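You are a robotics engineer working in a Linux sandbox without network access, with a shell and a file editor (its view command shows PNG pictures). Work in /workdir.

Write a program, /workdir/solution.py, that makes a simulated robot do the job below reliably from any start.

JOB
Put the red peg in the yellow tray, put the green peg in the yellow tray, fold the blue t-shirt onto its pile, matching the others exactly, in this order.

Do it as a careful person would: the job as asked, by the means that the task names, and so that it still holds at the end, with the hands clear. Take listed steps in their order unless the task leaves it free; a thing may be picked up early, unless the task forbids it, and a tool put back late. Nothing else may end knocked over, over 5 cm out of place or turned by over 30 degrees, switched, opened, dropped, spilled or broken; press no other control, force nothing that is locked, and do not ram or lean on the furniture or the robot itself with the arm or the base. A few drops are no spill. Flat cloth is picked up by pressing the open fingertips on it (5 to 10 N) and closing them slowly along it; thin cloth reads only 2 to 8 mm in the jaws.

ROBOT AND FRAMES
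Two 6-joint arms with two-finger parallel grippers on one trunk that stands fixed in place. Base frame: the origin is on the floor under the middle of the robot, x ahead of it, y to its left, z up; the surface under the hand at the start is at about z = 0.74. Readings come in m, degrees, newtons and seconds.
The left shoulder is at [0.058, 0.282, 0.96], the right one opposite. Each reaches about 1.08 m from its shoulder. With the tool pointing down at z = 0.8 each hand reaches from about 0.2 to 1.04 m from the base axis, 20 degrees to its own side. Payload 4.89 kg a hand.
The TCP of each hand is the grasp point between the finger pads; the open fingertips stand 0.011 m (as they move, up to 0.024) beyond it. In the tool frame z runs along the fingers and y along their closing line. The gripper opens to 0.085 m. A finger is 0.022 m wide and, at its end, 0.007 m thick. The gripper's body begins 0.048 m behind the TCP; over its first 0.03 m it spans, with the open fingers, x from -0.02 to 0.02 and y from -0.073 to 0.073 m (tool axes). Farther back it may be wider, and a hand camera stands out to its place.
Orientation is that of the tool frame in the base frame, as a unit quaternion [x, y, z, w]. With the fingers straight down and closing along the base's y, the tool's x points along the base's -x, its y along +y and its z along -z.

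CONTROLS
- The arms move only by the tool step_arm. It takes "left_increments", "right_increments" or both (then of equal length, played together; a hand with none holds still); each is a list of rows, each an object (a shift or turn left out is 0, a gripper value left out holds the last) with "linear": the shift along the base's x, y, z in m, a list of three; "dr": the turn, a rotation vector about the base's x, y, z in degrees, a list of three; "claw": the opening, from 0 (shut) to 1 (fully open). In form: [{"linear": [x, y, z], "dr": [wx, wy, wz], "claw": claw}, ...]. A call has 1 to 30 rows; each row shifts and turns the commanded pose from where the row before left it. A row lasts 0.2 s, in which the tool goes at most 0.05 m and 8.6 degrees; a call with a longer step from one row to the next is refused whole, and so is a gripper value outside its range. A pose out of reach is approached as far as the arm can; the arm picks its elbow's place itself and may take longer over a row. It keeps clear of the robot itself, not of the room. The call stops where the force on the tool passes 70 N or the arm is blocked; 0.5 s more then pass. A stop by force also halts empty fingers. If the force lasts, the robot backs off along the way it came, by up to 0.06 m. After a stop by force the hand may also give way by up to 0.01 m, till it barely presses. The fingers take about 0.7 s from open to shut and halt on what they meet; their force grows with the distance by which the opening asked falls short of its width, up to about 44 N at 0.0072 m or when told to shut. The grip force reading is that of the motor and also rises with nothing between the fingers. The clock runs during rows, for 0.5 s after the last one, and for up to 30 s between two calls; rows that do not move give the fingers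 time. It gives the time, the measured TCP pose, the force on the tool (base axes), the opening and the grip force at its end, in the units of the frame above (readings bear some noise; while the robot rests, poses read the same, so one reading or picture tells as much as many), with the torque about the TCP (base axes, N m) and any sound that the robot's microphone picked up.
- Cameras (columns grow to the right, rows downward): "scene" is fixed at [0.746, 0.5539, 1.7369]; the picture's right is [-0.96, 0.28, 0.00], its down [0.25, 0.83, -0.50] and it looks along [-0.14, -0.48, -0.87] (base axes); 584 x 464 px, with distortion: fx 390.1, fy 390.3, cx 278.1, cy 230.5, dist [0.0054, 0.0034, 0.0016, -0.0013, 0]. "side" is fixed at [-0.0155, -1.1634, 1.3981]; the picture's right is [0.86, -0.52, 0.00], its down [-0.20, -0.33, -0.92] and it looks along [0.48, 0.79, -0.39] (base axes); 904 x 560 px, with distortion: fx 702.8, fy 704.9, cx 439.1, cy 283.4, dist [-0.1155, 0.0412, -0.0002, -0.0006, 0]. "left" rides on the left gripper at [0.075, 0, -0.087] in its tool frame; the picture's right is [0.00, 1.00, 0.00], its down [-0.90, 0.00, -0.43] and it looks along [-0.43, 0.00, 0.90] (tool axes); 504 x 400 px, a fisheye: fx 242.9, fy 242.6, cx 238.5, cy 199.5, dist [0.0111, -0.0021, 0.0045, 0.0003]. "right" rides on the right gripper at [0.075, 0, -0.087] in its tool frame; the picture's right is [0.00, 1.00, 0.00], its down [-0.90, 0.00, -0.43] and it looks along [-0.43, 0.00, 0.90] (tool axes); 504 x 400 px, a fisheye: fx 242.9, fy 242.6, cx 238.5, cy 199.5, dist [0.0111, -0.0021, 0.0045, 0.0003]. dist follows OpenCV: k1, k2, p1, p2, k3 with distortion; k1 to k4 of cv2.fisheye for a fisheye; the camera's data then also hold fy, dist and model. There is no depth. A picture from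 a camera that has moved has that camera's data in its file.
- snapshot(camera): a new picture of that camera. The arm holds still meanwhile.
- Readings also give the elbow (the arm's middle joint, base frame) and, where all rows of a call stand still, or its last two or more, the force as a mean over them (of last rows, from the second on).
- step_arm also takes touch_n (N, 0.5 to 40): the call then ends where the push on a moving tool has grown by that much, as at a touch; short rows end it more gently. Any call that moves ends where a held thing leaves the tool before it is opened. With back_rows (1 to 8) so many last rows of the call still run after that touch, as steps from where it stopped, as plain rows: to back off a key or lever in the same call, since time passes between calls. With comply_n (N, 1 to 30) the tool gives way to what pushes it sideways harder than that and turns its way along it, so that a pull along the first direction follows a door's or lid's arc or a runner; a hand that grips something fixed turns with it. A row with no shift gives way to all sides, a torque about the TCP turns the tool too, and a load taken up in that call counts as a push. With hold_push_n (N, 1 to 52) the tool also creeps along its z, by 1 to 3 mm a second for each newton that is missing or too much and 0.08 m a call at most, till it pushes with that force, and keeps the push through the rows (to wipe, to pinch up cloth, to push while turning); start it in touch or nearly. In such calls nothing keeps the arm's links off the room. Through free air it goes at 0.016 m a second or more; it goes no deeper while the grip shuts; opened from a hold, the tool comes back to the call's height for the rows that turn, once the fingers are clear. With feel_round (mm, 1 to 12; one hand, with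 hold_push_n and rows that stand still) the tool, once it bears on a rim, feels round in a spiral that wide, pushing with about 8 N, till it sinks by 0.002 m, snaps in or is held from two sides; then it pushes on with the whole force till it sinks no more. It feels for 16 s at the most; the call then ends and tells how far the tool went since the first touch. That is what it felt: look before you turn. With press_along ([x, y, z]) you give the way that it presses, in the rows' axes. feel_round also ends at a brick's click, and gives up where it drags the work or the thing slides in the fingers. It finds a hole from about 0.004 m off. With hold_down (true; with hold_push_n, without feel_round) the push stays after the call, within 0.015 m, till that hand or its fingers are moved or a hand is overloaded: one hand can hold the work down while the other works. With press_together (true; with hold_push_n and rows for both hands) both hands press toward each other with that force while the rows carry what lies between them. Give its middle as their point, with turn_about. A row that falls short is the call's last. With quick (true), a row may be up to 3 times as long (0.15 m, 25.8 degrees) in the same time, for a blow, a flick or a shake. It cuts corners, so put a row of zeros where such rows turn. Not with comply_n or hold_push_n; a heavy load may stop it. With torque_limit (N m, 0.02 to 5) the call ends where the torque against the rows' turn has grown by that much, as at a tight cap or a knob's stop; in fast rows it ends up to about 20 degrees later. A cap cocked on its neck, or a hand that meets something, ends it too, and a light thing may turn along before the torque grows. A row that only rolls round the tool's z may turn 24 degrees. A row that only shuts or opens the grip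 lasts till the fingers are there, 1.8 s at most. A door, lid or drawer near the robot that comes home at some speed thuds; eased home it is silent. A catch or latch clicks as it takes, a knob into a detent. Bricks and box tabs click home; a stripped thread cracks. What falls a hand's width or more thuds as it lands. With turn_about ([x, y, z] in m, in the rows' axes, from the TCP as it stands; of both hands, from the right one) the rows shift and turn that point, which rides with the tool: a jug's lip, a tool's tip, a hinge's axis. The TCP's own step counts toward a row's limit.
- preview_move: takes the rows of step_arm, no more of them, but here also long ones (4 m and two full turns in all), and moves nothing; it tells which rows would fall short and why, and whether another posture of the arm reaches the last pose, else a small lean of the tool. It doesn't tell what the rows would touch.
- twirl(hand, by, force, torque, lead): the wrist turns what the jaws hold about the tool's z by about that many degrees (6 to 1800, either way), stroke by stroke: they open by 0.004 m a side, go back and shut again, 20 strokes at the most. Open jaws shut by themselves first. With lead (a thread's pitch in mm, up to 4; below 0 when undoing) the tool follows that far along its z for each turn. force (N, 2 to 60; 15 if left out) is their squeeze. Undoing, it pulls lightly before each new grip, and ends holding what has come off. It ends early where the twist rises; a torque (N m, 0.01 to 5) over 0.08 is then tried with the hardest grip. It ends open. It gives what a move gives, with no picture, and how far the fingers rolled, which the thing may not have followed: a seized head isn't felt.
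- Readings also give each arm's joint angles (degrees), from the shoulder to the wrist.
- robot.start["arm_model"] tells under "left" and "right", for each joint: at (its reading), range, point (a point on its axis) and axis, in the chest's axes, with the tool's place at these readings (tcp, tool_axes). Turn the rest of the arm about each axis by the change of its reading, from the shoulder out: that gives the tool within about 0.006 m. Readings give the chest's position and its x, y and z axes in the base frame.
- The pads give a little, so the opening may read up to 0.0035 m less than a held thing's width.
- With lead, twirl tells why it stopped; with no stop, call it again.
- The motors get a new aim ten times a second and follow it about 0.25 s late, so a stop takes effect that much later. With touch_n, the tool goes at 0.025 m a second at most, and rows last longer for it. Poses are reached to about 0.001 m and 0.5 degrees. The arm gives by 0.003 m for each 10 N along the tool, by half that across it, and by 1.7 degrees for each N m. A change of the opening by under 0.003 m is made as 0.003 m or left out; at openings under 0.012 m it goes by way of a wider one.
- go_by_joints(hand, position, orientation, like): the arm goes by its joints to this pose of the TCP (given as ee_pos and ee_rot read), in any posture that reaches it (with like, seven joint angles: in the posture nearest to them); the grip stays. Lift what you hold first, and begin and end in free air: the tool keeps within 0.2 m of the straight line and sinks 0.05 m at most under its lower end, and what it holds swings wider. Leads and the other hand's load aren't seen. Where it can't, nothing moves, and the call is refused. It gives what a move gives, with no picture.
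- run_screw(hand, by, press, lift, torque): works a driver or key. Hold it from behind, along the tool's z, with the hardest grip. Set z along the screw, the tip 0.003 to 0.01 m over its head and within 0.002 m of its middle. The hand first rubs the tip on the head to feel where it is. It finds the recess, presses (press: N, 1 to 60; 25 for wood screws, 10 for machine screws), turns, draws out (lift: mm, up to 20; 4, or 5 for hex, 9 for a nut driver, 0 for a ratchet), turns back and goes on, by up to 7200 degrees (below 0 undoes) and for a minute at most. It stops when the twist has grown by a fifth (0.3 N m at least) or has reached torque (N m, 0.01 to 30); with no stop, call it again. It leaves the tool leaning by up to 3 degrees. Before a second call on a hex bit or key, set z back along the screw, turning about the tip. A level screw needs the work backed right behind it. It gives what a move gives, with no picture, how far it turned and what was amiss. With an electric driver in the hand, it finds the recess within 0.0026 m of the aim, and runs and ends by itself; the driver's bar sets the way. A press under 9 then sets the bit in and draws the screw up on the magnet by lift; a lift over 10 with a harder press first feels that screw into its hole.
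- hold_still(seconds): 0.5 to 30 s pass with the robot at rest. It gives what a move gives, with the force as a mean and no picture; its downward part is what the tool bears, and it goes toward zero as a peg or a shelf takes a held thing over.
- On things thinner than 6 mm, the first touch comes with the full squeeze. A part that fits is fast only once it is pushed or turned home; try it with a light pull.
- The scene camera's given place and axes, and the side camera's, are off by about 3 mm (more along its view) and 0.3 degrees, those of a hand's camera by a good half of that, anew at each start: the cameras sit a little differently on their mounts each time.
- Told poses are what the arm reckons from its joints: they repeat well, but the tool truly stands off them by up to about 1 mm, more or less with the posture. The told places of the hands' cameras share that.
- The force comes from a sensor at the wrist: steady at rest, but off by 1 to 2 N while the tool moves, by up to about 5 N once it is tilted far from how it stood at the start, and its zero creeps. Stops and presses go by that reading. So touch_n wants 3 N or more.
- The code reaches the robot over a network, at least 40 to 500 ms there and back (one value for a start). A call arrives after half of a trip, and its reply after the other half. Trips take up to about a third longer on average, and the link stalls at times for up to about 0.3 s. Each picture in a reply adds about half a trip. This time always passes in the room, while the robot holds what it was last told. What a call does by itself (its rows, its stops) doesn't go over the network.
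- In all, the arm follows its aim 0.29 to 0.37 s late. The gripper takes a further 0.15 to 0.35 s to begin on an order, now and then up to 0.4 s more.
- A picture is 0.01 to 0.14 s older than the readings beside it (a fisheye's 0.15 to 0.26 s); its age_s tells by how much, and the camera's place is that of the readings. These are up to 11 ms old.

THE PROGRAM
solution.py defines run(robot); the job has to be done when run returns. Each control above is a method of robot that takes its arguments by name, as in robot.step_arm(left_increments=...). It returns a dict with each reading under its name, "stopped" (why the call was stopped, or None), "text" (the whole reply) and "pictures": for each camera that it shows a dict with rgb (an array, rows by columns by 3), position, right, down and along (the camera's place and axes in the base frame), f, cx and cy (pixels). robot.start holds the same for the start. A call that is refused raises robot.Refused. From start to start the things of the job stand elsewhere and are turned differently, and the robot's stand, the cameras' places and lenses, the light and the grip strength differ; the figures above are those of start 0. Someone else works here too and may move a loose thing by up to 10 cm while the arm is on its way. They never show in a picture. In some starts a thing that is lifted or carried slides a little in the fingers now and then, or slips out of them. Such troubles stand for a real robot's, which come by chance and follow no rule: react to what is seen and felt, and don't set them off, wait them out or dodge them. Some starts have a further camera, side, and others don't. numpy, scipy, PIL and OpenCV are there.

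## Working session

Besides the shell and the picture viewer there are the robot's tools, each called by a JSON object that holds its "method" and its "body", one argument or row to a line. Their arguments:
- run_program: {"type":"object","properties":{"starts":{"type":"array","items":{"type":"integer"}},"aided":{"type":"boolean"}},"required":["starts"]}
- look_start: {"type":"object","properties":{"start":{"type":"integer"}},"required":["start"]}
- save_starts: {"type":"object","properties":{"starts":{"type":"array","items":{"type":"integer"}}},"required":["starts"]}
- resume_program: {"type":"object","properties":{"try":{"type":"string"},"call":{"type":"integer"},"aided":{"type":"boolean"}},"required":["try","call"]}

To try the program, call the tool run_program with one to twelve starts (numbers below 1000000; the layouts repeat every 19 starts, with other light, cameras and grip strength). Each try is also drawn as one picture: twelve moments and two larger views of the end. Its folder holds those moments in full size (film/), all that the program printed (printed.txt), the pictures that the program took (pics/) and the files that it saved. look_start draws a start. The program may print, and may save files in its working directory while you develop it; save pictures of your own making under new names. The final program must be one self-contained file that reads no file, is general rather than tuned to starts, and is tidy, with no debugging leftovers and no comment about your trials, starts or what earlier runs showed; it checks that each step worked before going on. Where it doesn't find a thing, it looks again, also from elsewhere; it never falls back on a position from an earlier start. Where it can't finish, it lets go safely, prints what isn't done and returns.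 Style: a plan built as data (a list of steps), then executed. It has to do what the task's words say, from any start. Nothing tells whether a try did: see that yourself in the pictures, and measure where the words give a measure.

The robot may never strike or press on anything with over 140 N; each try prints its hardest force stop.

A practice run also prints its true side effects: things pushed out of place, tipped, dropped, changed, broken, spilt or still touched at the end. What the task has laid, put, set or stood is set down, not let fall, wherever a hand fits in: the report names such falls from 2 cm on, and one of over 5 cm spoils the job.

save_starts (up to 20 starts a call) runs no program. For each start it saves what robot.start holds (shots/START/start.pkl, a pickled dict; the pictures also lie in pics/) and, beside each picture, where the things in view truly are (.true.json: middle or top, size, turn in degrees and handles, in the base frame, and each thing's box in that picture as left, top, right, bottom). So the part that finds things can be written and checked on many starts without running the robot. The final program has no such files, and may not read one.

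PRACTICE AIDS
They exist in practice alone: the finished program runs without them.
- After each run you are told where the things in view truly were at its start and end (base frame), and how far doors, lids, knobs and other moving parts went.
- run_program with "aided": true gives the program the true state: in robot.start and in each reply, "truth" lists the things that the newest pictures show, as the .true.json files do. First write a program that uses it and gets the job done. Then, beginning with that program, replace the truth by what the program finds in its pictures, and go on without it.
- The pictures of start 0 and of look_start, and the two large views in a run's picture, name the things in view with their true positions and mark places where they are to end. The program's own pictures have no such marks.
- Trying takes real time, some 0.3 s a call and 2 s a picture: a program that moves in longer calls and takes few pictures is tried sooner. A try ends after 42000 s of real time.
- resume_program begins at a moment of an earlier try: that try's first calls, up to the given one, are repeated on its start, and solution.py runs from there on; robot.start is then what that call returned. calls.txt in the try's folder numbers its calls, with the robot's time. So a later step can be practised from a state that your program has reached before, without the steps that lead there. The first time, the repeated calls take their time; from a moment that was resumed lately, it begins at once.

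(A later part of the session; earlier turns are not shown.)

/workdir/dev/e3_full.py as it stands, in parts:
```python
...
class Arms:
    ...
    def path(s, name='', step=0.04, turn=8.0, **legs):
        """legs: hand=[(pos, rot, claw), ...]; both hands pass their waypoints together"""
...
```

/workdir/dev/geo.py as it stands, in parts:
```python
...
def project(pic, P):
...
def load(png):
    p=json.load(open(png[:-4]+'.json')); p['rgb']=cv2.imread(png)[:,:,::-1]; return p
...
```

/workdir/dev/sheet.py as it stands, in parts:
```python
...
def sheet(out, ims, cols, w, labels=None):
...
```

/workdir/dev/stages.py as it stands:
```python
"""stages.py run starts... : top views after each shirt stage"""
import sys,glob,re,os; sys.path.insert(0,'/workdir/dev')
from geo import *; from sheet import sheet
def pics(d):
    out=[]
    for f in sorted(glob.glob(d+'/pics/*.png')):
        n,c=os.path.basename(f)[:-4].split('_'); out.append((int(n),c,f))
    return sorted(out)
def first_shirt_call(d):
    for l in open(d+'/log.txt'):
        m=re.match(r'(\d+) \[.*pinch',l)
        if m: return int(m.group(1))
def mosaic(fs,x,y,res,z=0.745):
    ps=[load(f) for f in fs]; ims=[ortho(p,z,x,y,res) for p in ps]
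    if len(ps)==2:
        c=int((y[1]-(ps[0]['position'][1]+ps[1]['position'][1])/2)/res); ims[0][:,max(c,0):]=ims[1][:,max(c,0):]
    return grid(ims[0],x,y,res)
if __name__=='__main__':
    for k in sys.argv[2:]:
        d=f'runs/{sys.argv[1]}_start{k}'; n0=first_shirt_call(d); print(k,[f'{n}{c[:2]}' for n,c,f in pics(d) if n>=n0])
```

View /workdir/tmp/a.png

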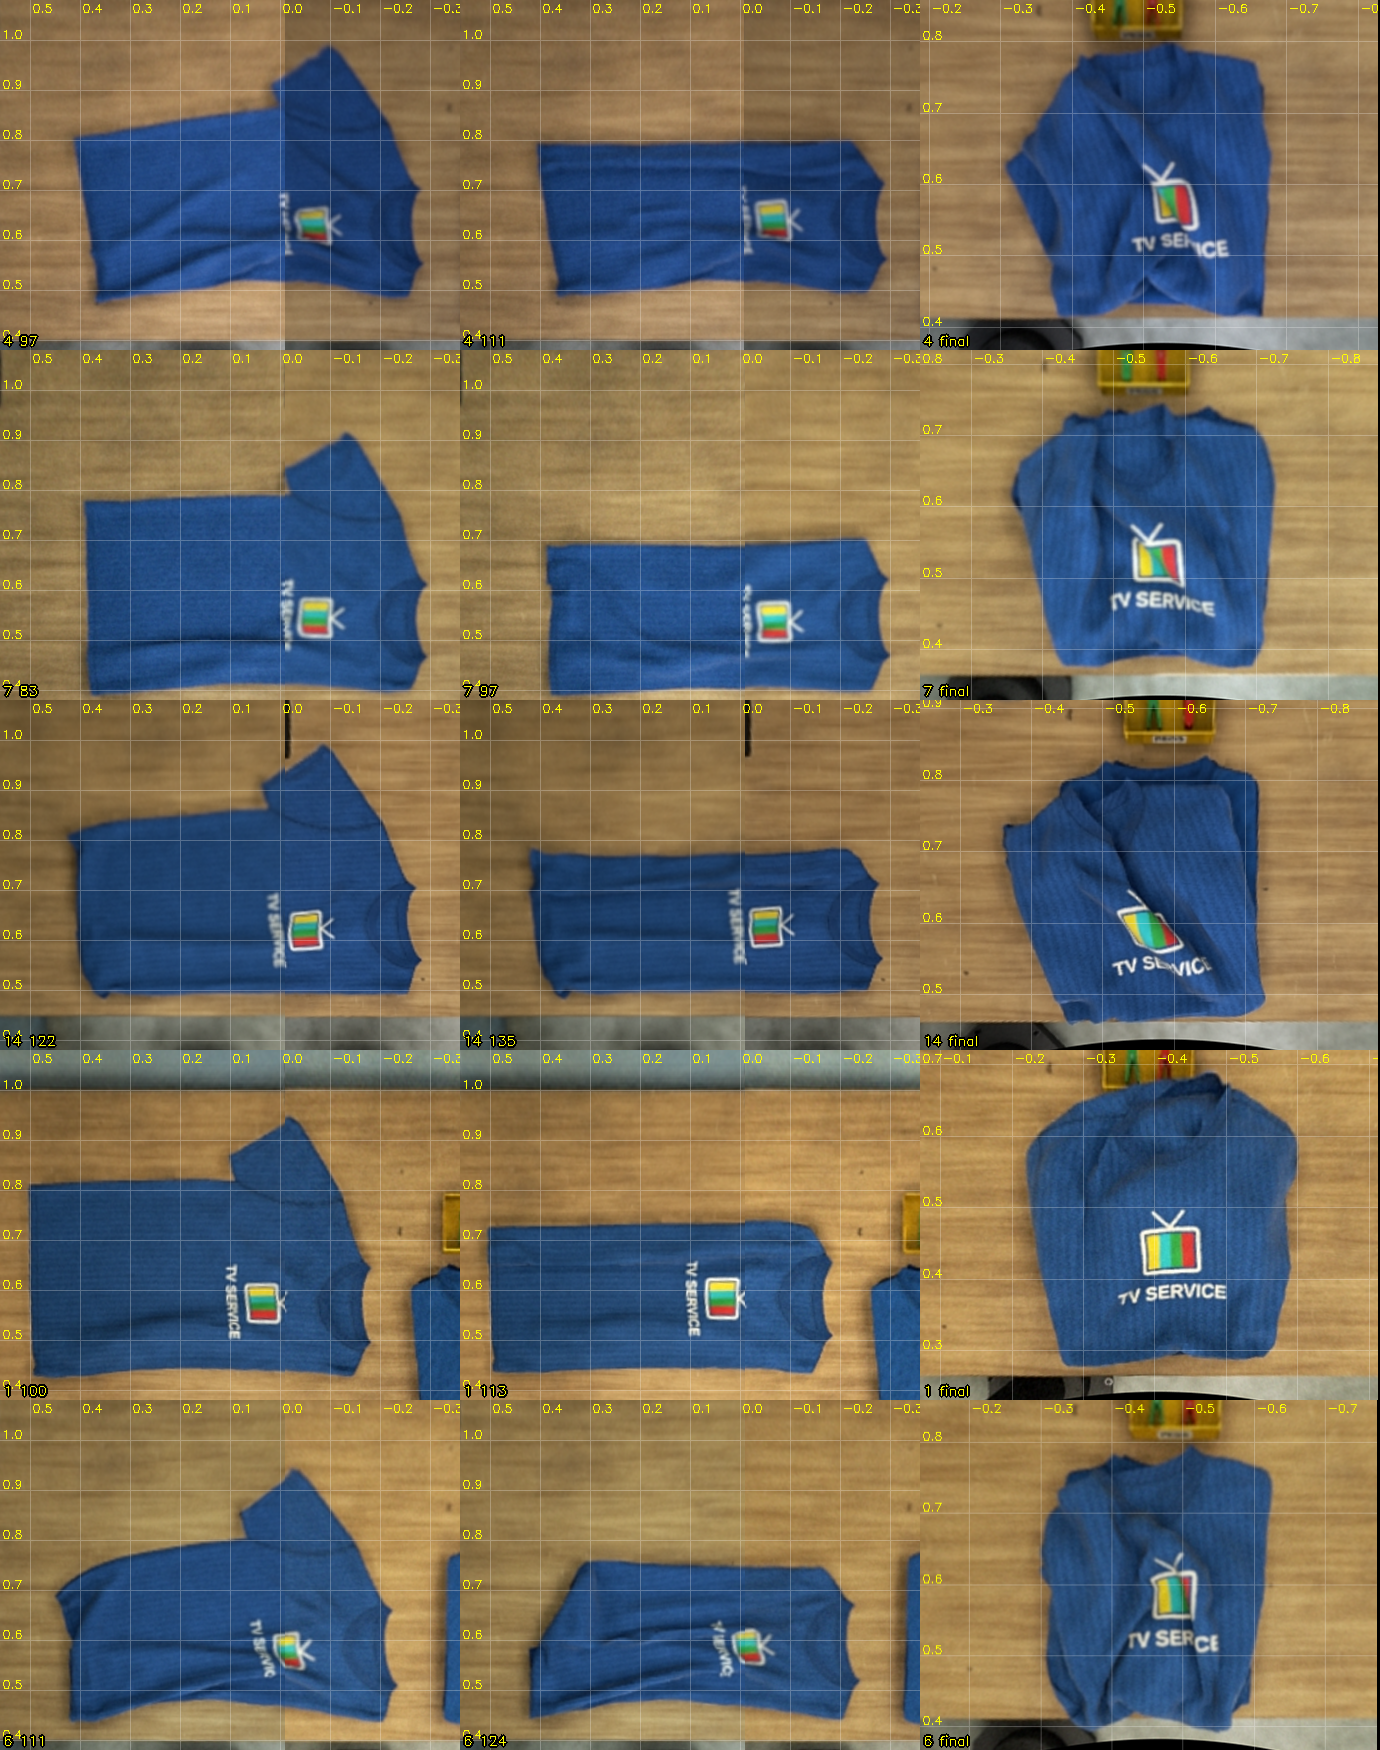

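```bash
cd /workdir; rm -f tmp/a.png tmp/b.png; cat > tmp/v7.py <<'E'
import sys; sys.path.insert(0,'dev')
from stages import *
def crop(f,P,r):
    p=load(f); u,v=project(p,np.array(P)); d=np.linalg.norm(np.array(P)-p['position']); h=int(r*p['f']/d)
    im=cv2.copyMakeBorder(cv2.imread(f),400,400,400,400,0); u=int(u)+400; v=int(v)+400
    return im[v-h:v+h,u-h:u+h]
ims=[];lab=[]
for k,ns,y in ((7,(107,110,115,123),-.55),(1,(123,126,131,140),-.41),(4,(121,124,129,139),-.52)):
    for i,n in enumerate(ns):
        ims.append(crop(f'runs/009_start{k}/pics/{n:03d}_side.png',[0.72 if i==0 else .55,y+.05*(i==0),1.0 if i==0 else .8],0.3)); lab.append(f'{k} {n}')
sheet('tmp/a.png',ims,4,400,lab)
d='runs/009_start0/pics/'; ims=[];lab=[]
for n in (98,107,120):
    ims.append(mosaic([d+f'{n:03d}_left.png',d+f'{n+1:03d}_right.png'],(0.28,0.98),(-0.36,0.56),0.002)); lab.append(f'0 {n}')
for k,n in {4:84,7:70,14:109,1:87,6:98,0:85}.items():
    ims.append(mosaic([f'runs/009_start{k}/pics/{n:03d}_left.png'],(0.28,0.98),(-0.36,0.56),0.002)); lab.append(f'{k} Q1')
sheet('tmp/b.png',ims,3,460,lab)
E
python3 tmp/v7.py
```

```text
(no output)
```

View /workdir/tmp/a.png

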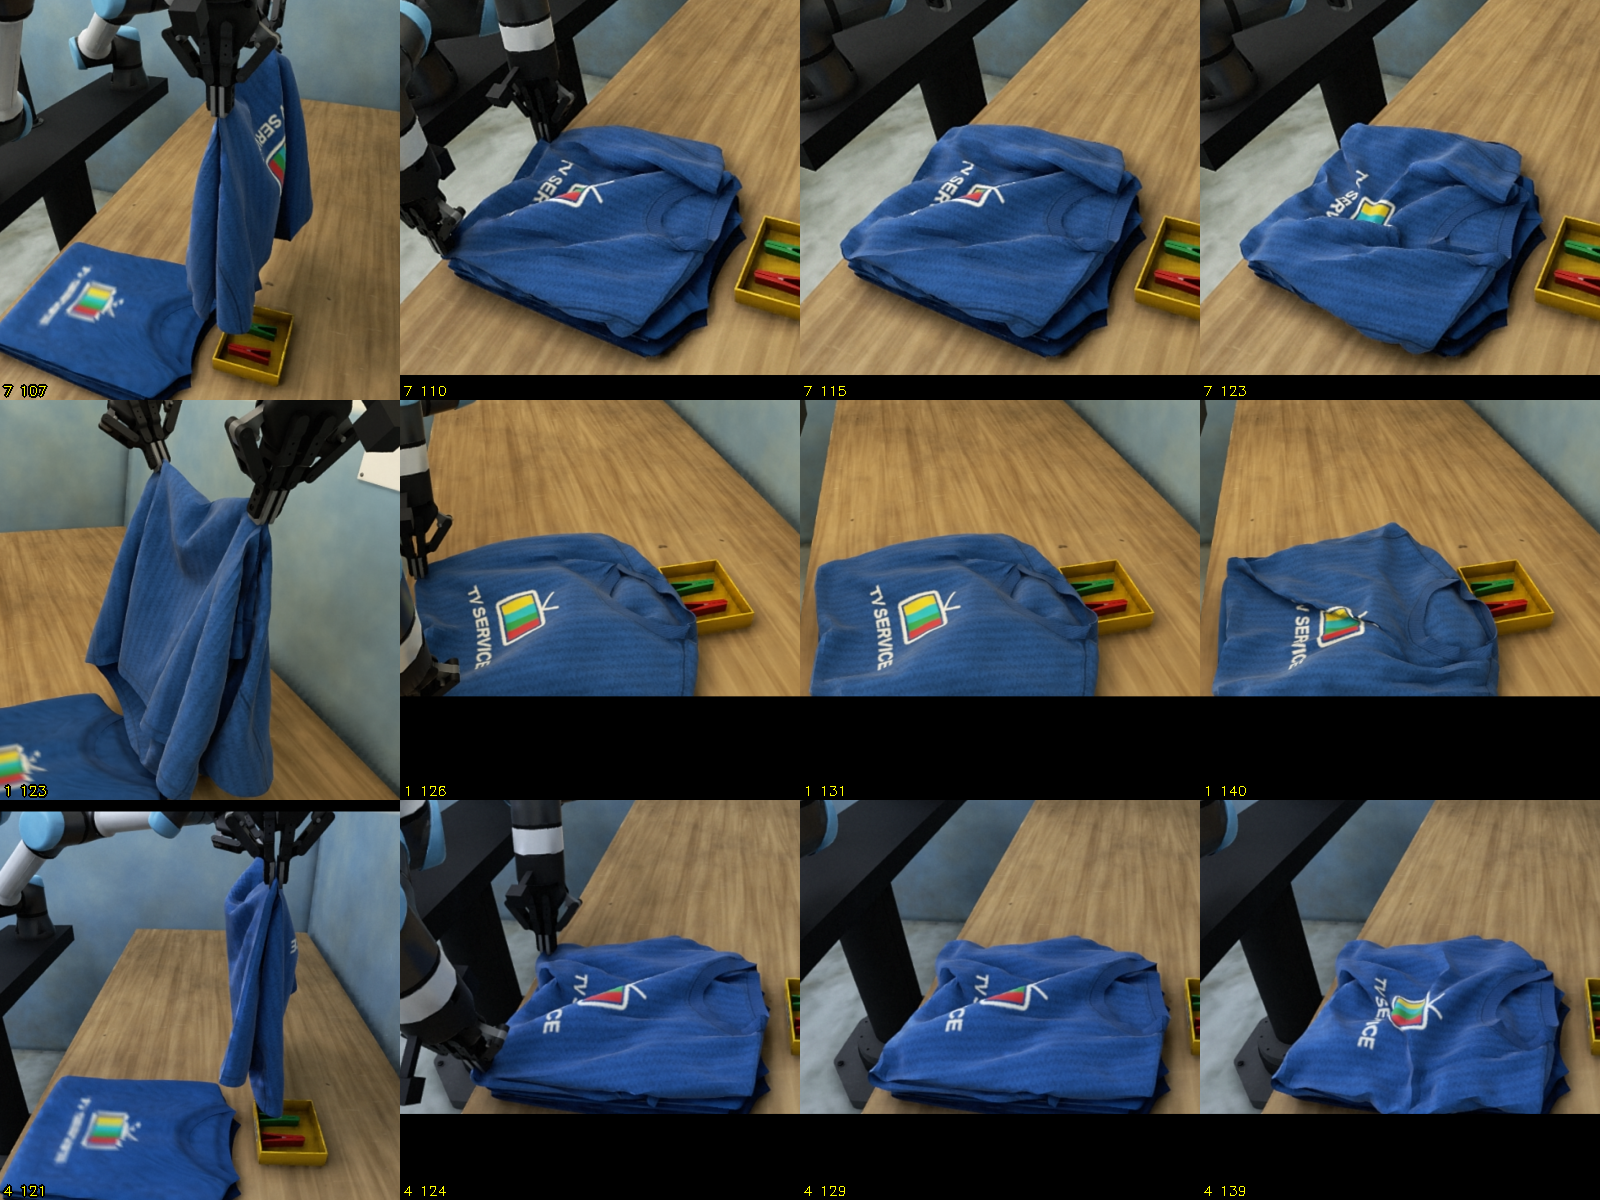

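View /workdir/tmp/b.png

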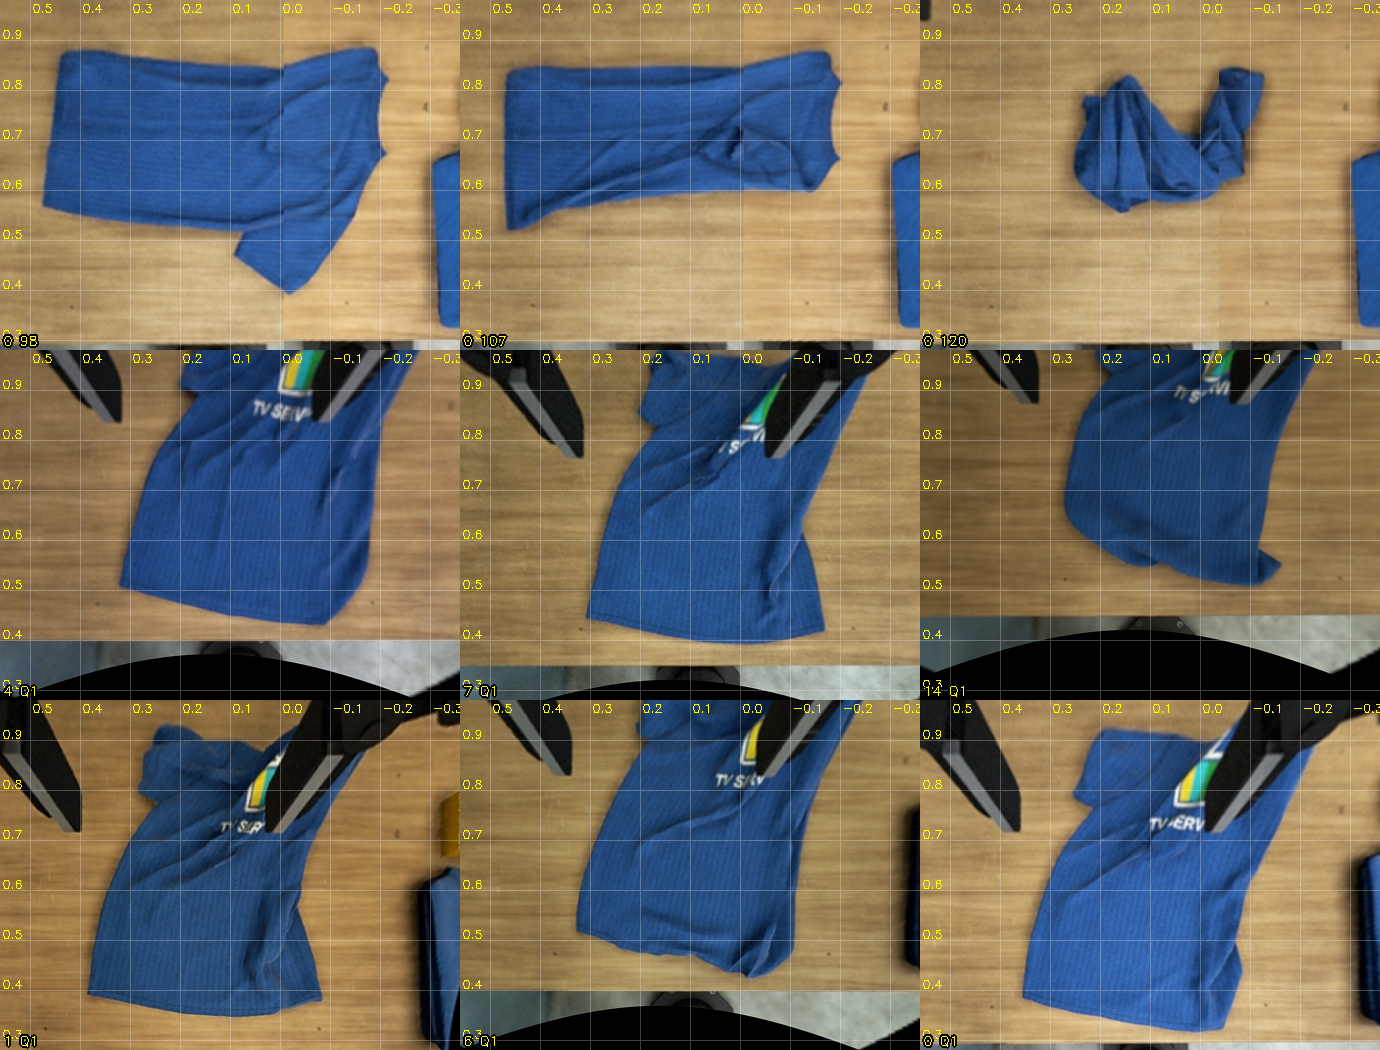

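```bash
cd /workdir && ls && ls dev
```

```text
dev
pics
runs
shots
solution.py
start0
tmp
build.sh
dry.py
e1.py
e2.py
e3.py
e3_full.py
e4.py
e_pegs.py
geo.py
kin.py
lib0.py
montage0.py
p0_dev.py
p1_base.py
p2_see.py
p3_pegs.py
sheet.py
stages.py
```

```bash
cd /workdir && cat dev/p0_dev.py dev/p1_base.py 2>/dev/null || cat p0_dev.py p1_base.py
```

```text
import time, sys
DEV = {'truth': [], 'n': 0}
def log(*a):
    with open('log.txt', 'a') as f: print(*a, file=f)
def log_truth(r):
    if r.get('truth'): DEV['truth'] = r['truth']
    for th in r.get('truth') or []:
        if th.get('name') == 'blue t-shirt' and DEV.get('T') != th:
            DEV['T'] = th; log('     T', th['own_corners'], th['neck'], th['lies_open'], th['top_z'], th['corners'], {k: v for k, v in th.items() if k not in ('name', 'centre', 'corners', 'top_z', 'own_corners', 'lies_open', 'neck', 'box')} or '')
def log_call(l, wall, n):
    DEV['n'] += 1; f = sys._getframe(2); names = []
    while f and f.f_code.co_name != 'run' and len(names) < 3:
        if f.f_code.co_name not in ('go', 'move'): names.append(f.f_code.co_name)
        f = f.f_back
    DEV['last'] = '<'.join(names)
    log(f"{DEV['n']} [{DEV['last']}] t={l['t']:.1f} rows={n} wall={time.time()-wall:.0f} stop={l['stopped']}", *[f"| {h[0]} {np.round(l[h + '_ee_pos'], 3).tolist()} Fz {l[h + '_ft_force'][2]} w {l[h + '_grip_width']} ff {l[h + '_finger_force']}" for h in ('left', 'right')])
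    log_truth(l)
def log_snap(r, c):
    DEV['n'] += 1; log(DEV['n'], 'snap', c); log_truth(r)
def peek(job, *cams):
    for c in cams or ('scene', 'side'):
        if c in job.arms.robot.start['pictures']: job.arms.picture(c)
"""Put two pegs in a tray, then fold a t-shirt onto its pile.

Lengths are in metres and angles in degrees, all in the base frame. A heading
is an angle about the vertical, counted from the x axis.
"""
from collections import namedtuple

import cv2
import numpy as np
from scipy.spatial.transform import Rotation

HANDS = ("left", "right")
TABLE = 0.74
TIPS = 0.024  # how far the nearly shut fingertips stand beyond the TCP
OPENING = 0.085
ROW_SHIFT, ROW_TURN, CALL_ROWS = 0.049, 8.5, 30


class Unfinished(Exception):
    """A step could not be completed."""


# ---------------------------------------------------------------- geometry

def way(heading):
    return np.array([np.cos(np.radians(heading)), np.sin(np.radians(heading))])


def heading_of(vector):
    return float(np.degrees(np.arctan2(vector[1], vector[0])))


def wrap(angle, period=360.0):
    return (angle + period / 2) % period - period / 2


def at(point, z):
    return np.array([point[0], point[1], z])


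def length(vector):
    return float(np.linalg.norm(vector))


class Frame:
    """Level axes at a point: the first along a heading, the second to its left."""

    def __init__(self, origin, heading):
        self.origin, self.heading = np.array(origin[:2], float), heading
        self.axes = np.array([way(heading), way(heading + 90)])

    def point(self, along, left=0.0):
        return self.origin + np.array([along, left]) @ self.axes

    def local(self, points):
        return (np.asarray(points) - self.origin) @ self.axes.T


def tool(yaw=0.0, lean=0.0, toward=0.0):
    """Fingers down and closing across the heading yaw, their tips leaned toward a heading."""
    tilt = Rotation.from_rotvec(np.radians(lean) * np.append(way(toward - 90), 0))
    return tilt * Rotation.from_euler("z", yaw, degrees=True) * Rotation.from_quat([0, 1, 0, 0])


def arm_base(hand):
    return np.array([0.06, 0.42 if hand == "left" else -0.42, 0.96])


def reaches(hand, pos, rot):
    """Whether upper arm and forearm span the way to this tool pose with something to spare."""
    fingers = rot.apply([0, 0, 1])
    wrist = pos - 0.242 * fingers - arm_base(hand)
    swing = np.degrees(np.arcsin(min(0.134 / length(wrist[:2]), 1)))
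    plane = heading_of(wrist) + (swing if hand == "left" else -swing)
    link = np.cross(fingers, np.append(way(plane + 90), 0))
    forearm_end = wrist - 0.1 * link / length(link)
    return np.hypot(forearm_end[:2] @ way(plane), forearm_end[2]) <= 0.795


def leaned(hand, pos, yaw, lean=0.0, toward=0.0):
    """The given tool orientation, leaned outward as far as the arm needs to reach pos, or None."""
    outward = heading_of(pos - arm_base(hand))
    for more in range(0, 61 - int(lean), 2):
        total = lean * way(toward) + more * way(outward)
        rot = tool(yaw, length(total), heading_of(total))
        if reaches(hand, pos, rot):
            return rot
    return None


# ---------------------------------------------------------------- motion

Aim = namedtuple("Aim", "pos rot claw", defaults=(None, None, None))


def claw(width):
    return min(width / OPENING, 1.0)


class Arms:
    """Moves the hands through aims and keeps track of their commanded poses."""

    def __init__(self, robot):
        self.robot = robot
        self.reading = robot.start
        self.pos, self.rot = {}, {}
        self.take_readings()

    def take_readings(self):
        for hand in HANDS:
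            self.pos[hand] = np.array(self.reading[hand + "_ee_pos"])
            self.rot[hand] = Rotation.from_quat(self.reading[hand + "_ee_rot"])

    def width(self, hand):
        return self.reading[hand + "_grip_width"]

    def move(self, paths, step=ROW_SHIFT, **options):
        """Take the hands through their lists of aims, in step. True if they arrived."""
        rows = {hand: [] for hand in paths}
        pos, rot = dict(self.pos), dict(self.rot)
        for aims in zip(*paths.values()):
            legs = {}
            for hand, aim in zip(paths, aims):
                shift = np.zeros(3) if aim.pos is None else aim.pos - pos[hand]
                turn = Rotation.identity() if aim.rot is None else aim.rot * rot[hand].inv()
                pos[hand], rot[hand] = pos[hand] + shift, turn * rot[hand]
                legs[hand] = shift, turn.as_rotvec(degrees=True), aim.claw
            count = max(1, *(int(np.ceil(max(length(shift) / step, length(turn) / ROW_TURN)))
                             for shift, turn, _ in legs.values()))
            for hand, (shift, turn, opening) in legs.items():
                row = {"linear": (shift / count).tolist(), "dr": (turn / count).tolist()}
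                rows[hand] += [row if opening is None else {**row, "claw": opening}] * count
        for first in range(0, len(next(iter(rows.values()))), CALL_ROWS):
            wall = time.time()  # dev
            self.reading = self.robot.step_arm(
                **{hand + "_increments": rows[hand][first:first + CALL_ROWS] for hand in paths}, **options)
            log_call(self.reading, wall, len(rows[hand]))  # dev
            if self.reading["stopped"]:
                break
        missed = max(length(pos[hand] - self.reading[hand + "_ee_pos"]) for hand in paths)
        if self.reading["stopped"] or missed > 0.012:
            log("   SHORT", round(missed, 3), self.reading["text"][-200:] if not self.reading["stopped"] else "")  # dev
            self.take_readings()
            return False
        self.pos, self.rot = pos, rot
        return True

    def go(self, hand, *aims, **options):
        return self.move({hand: aims}, **options)

    def picture(self, camera):
        reply = self.robot.snapshot(camera=camera)
        log_snap(reply, camera)  # dev
        return reply["pictures"][camera]
```

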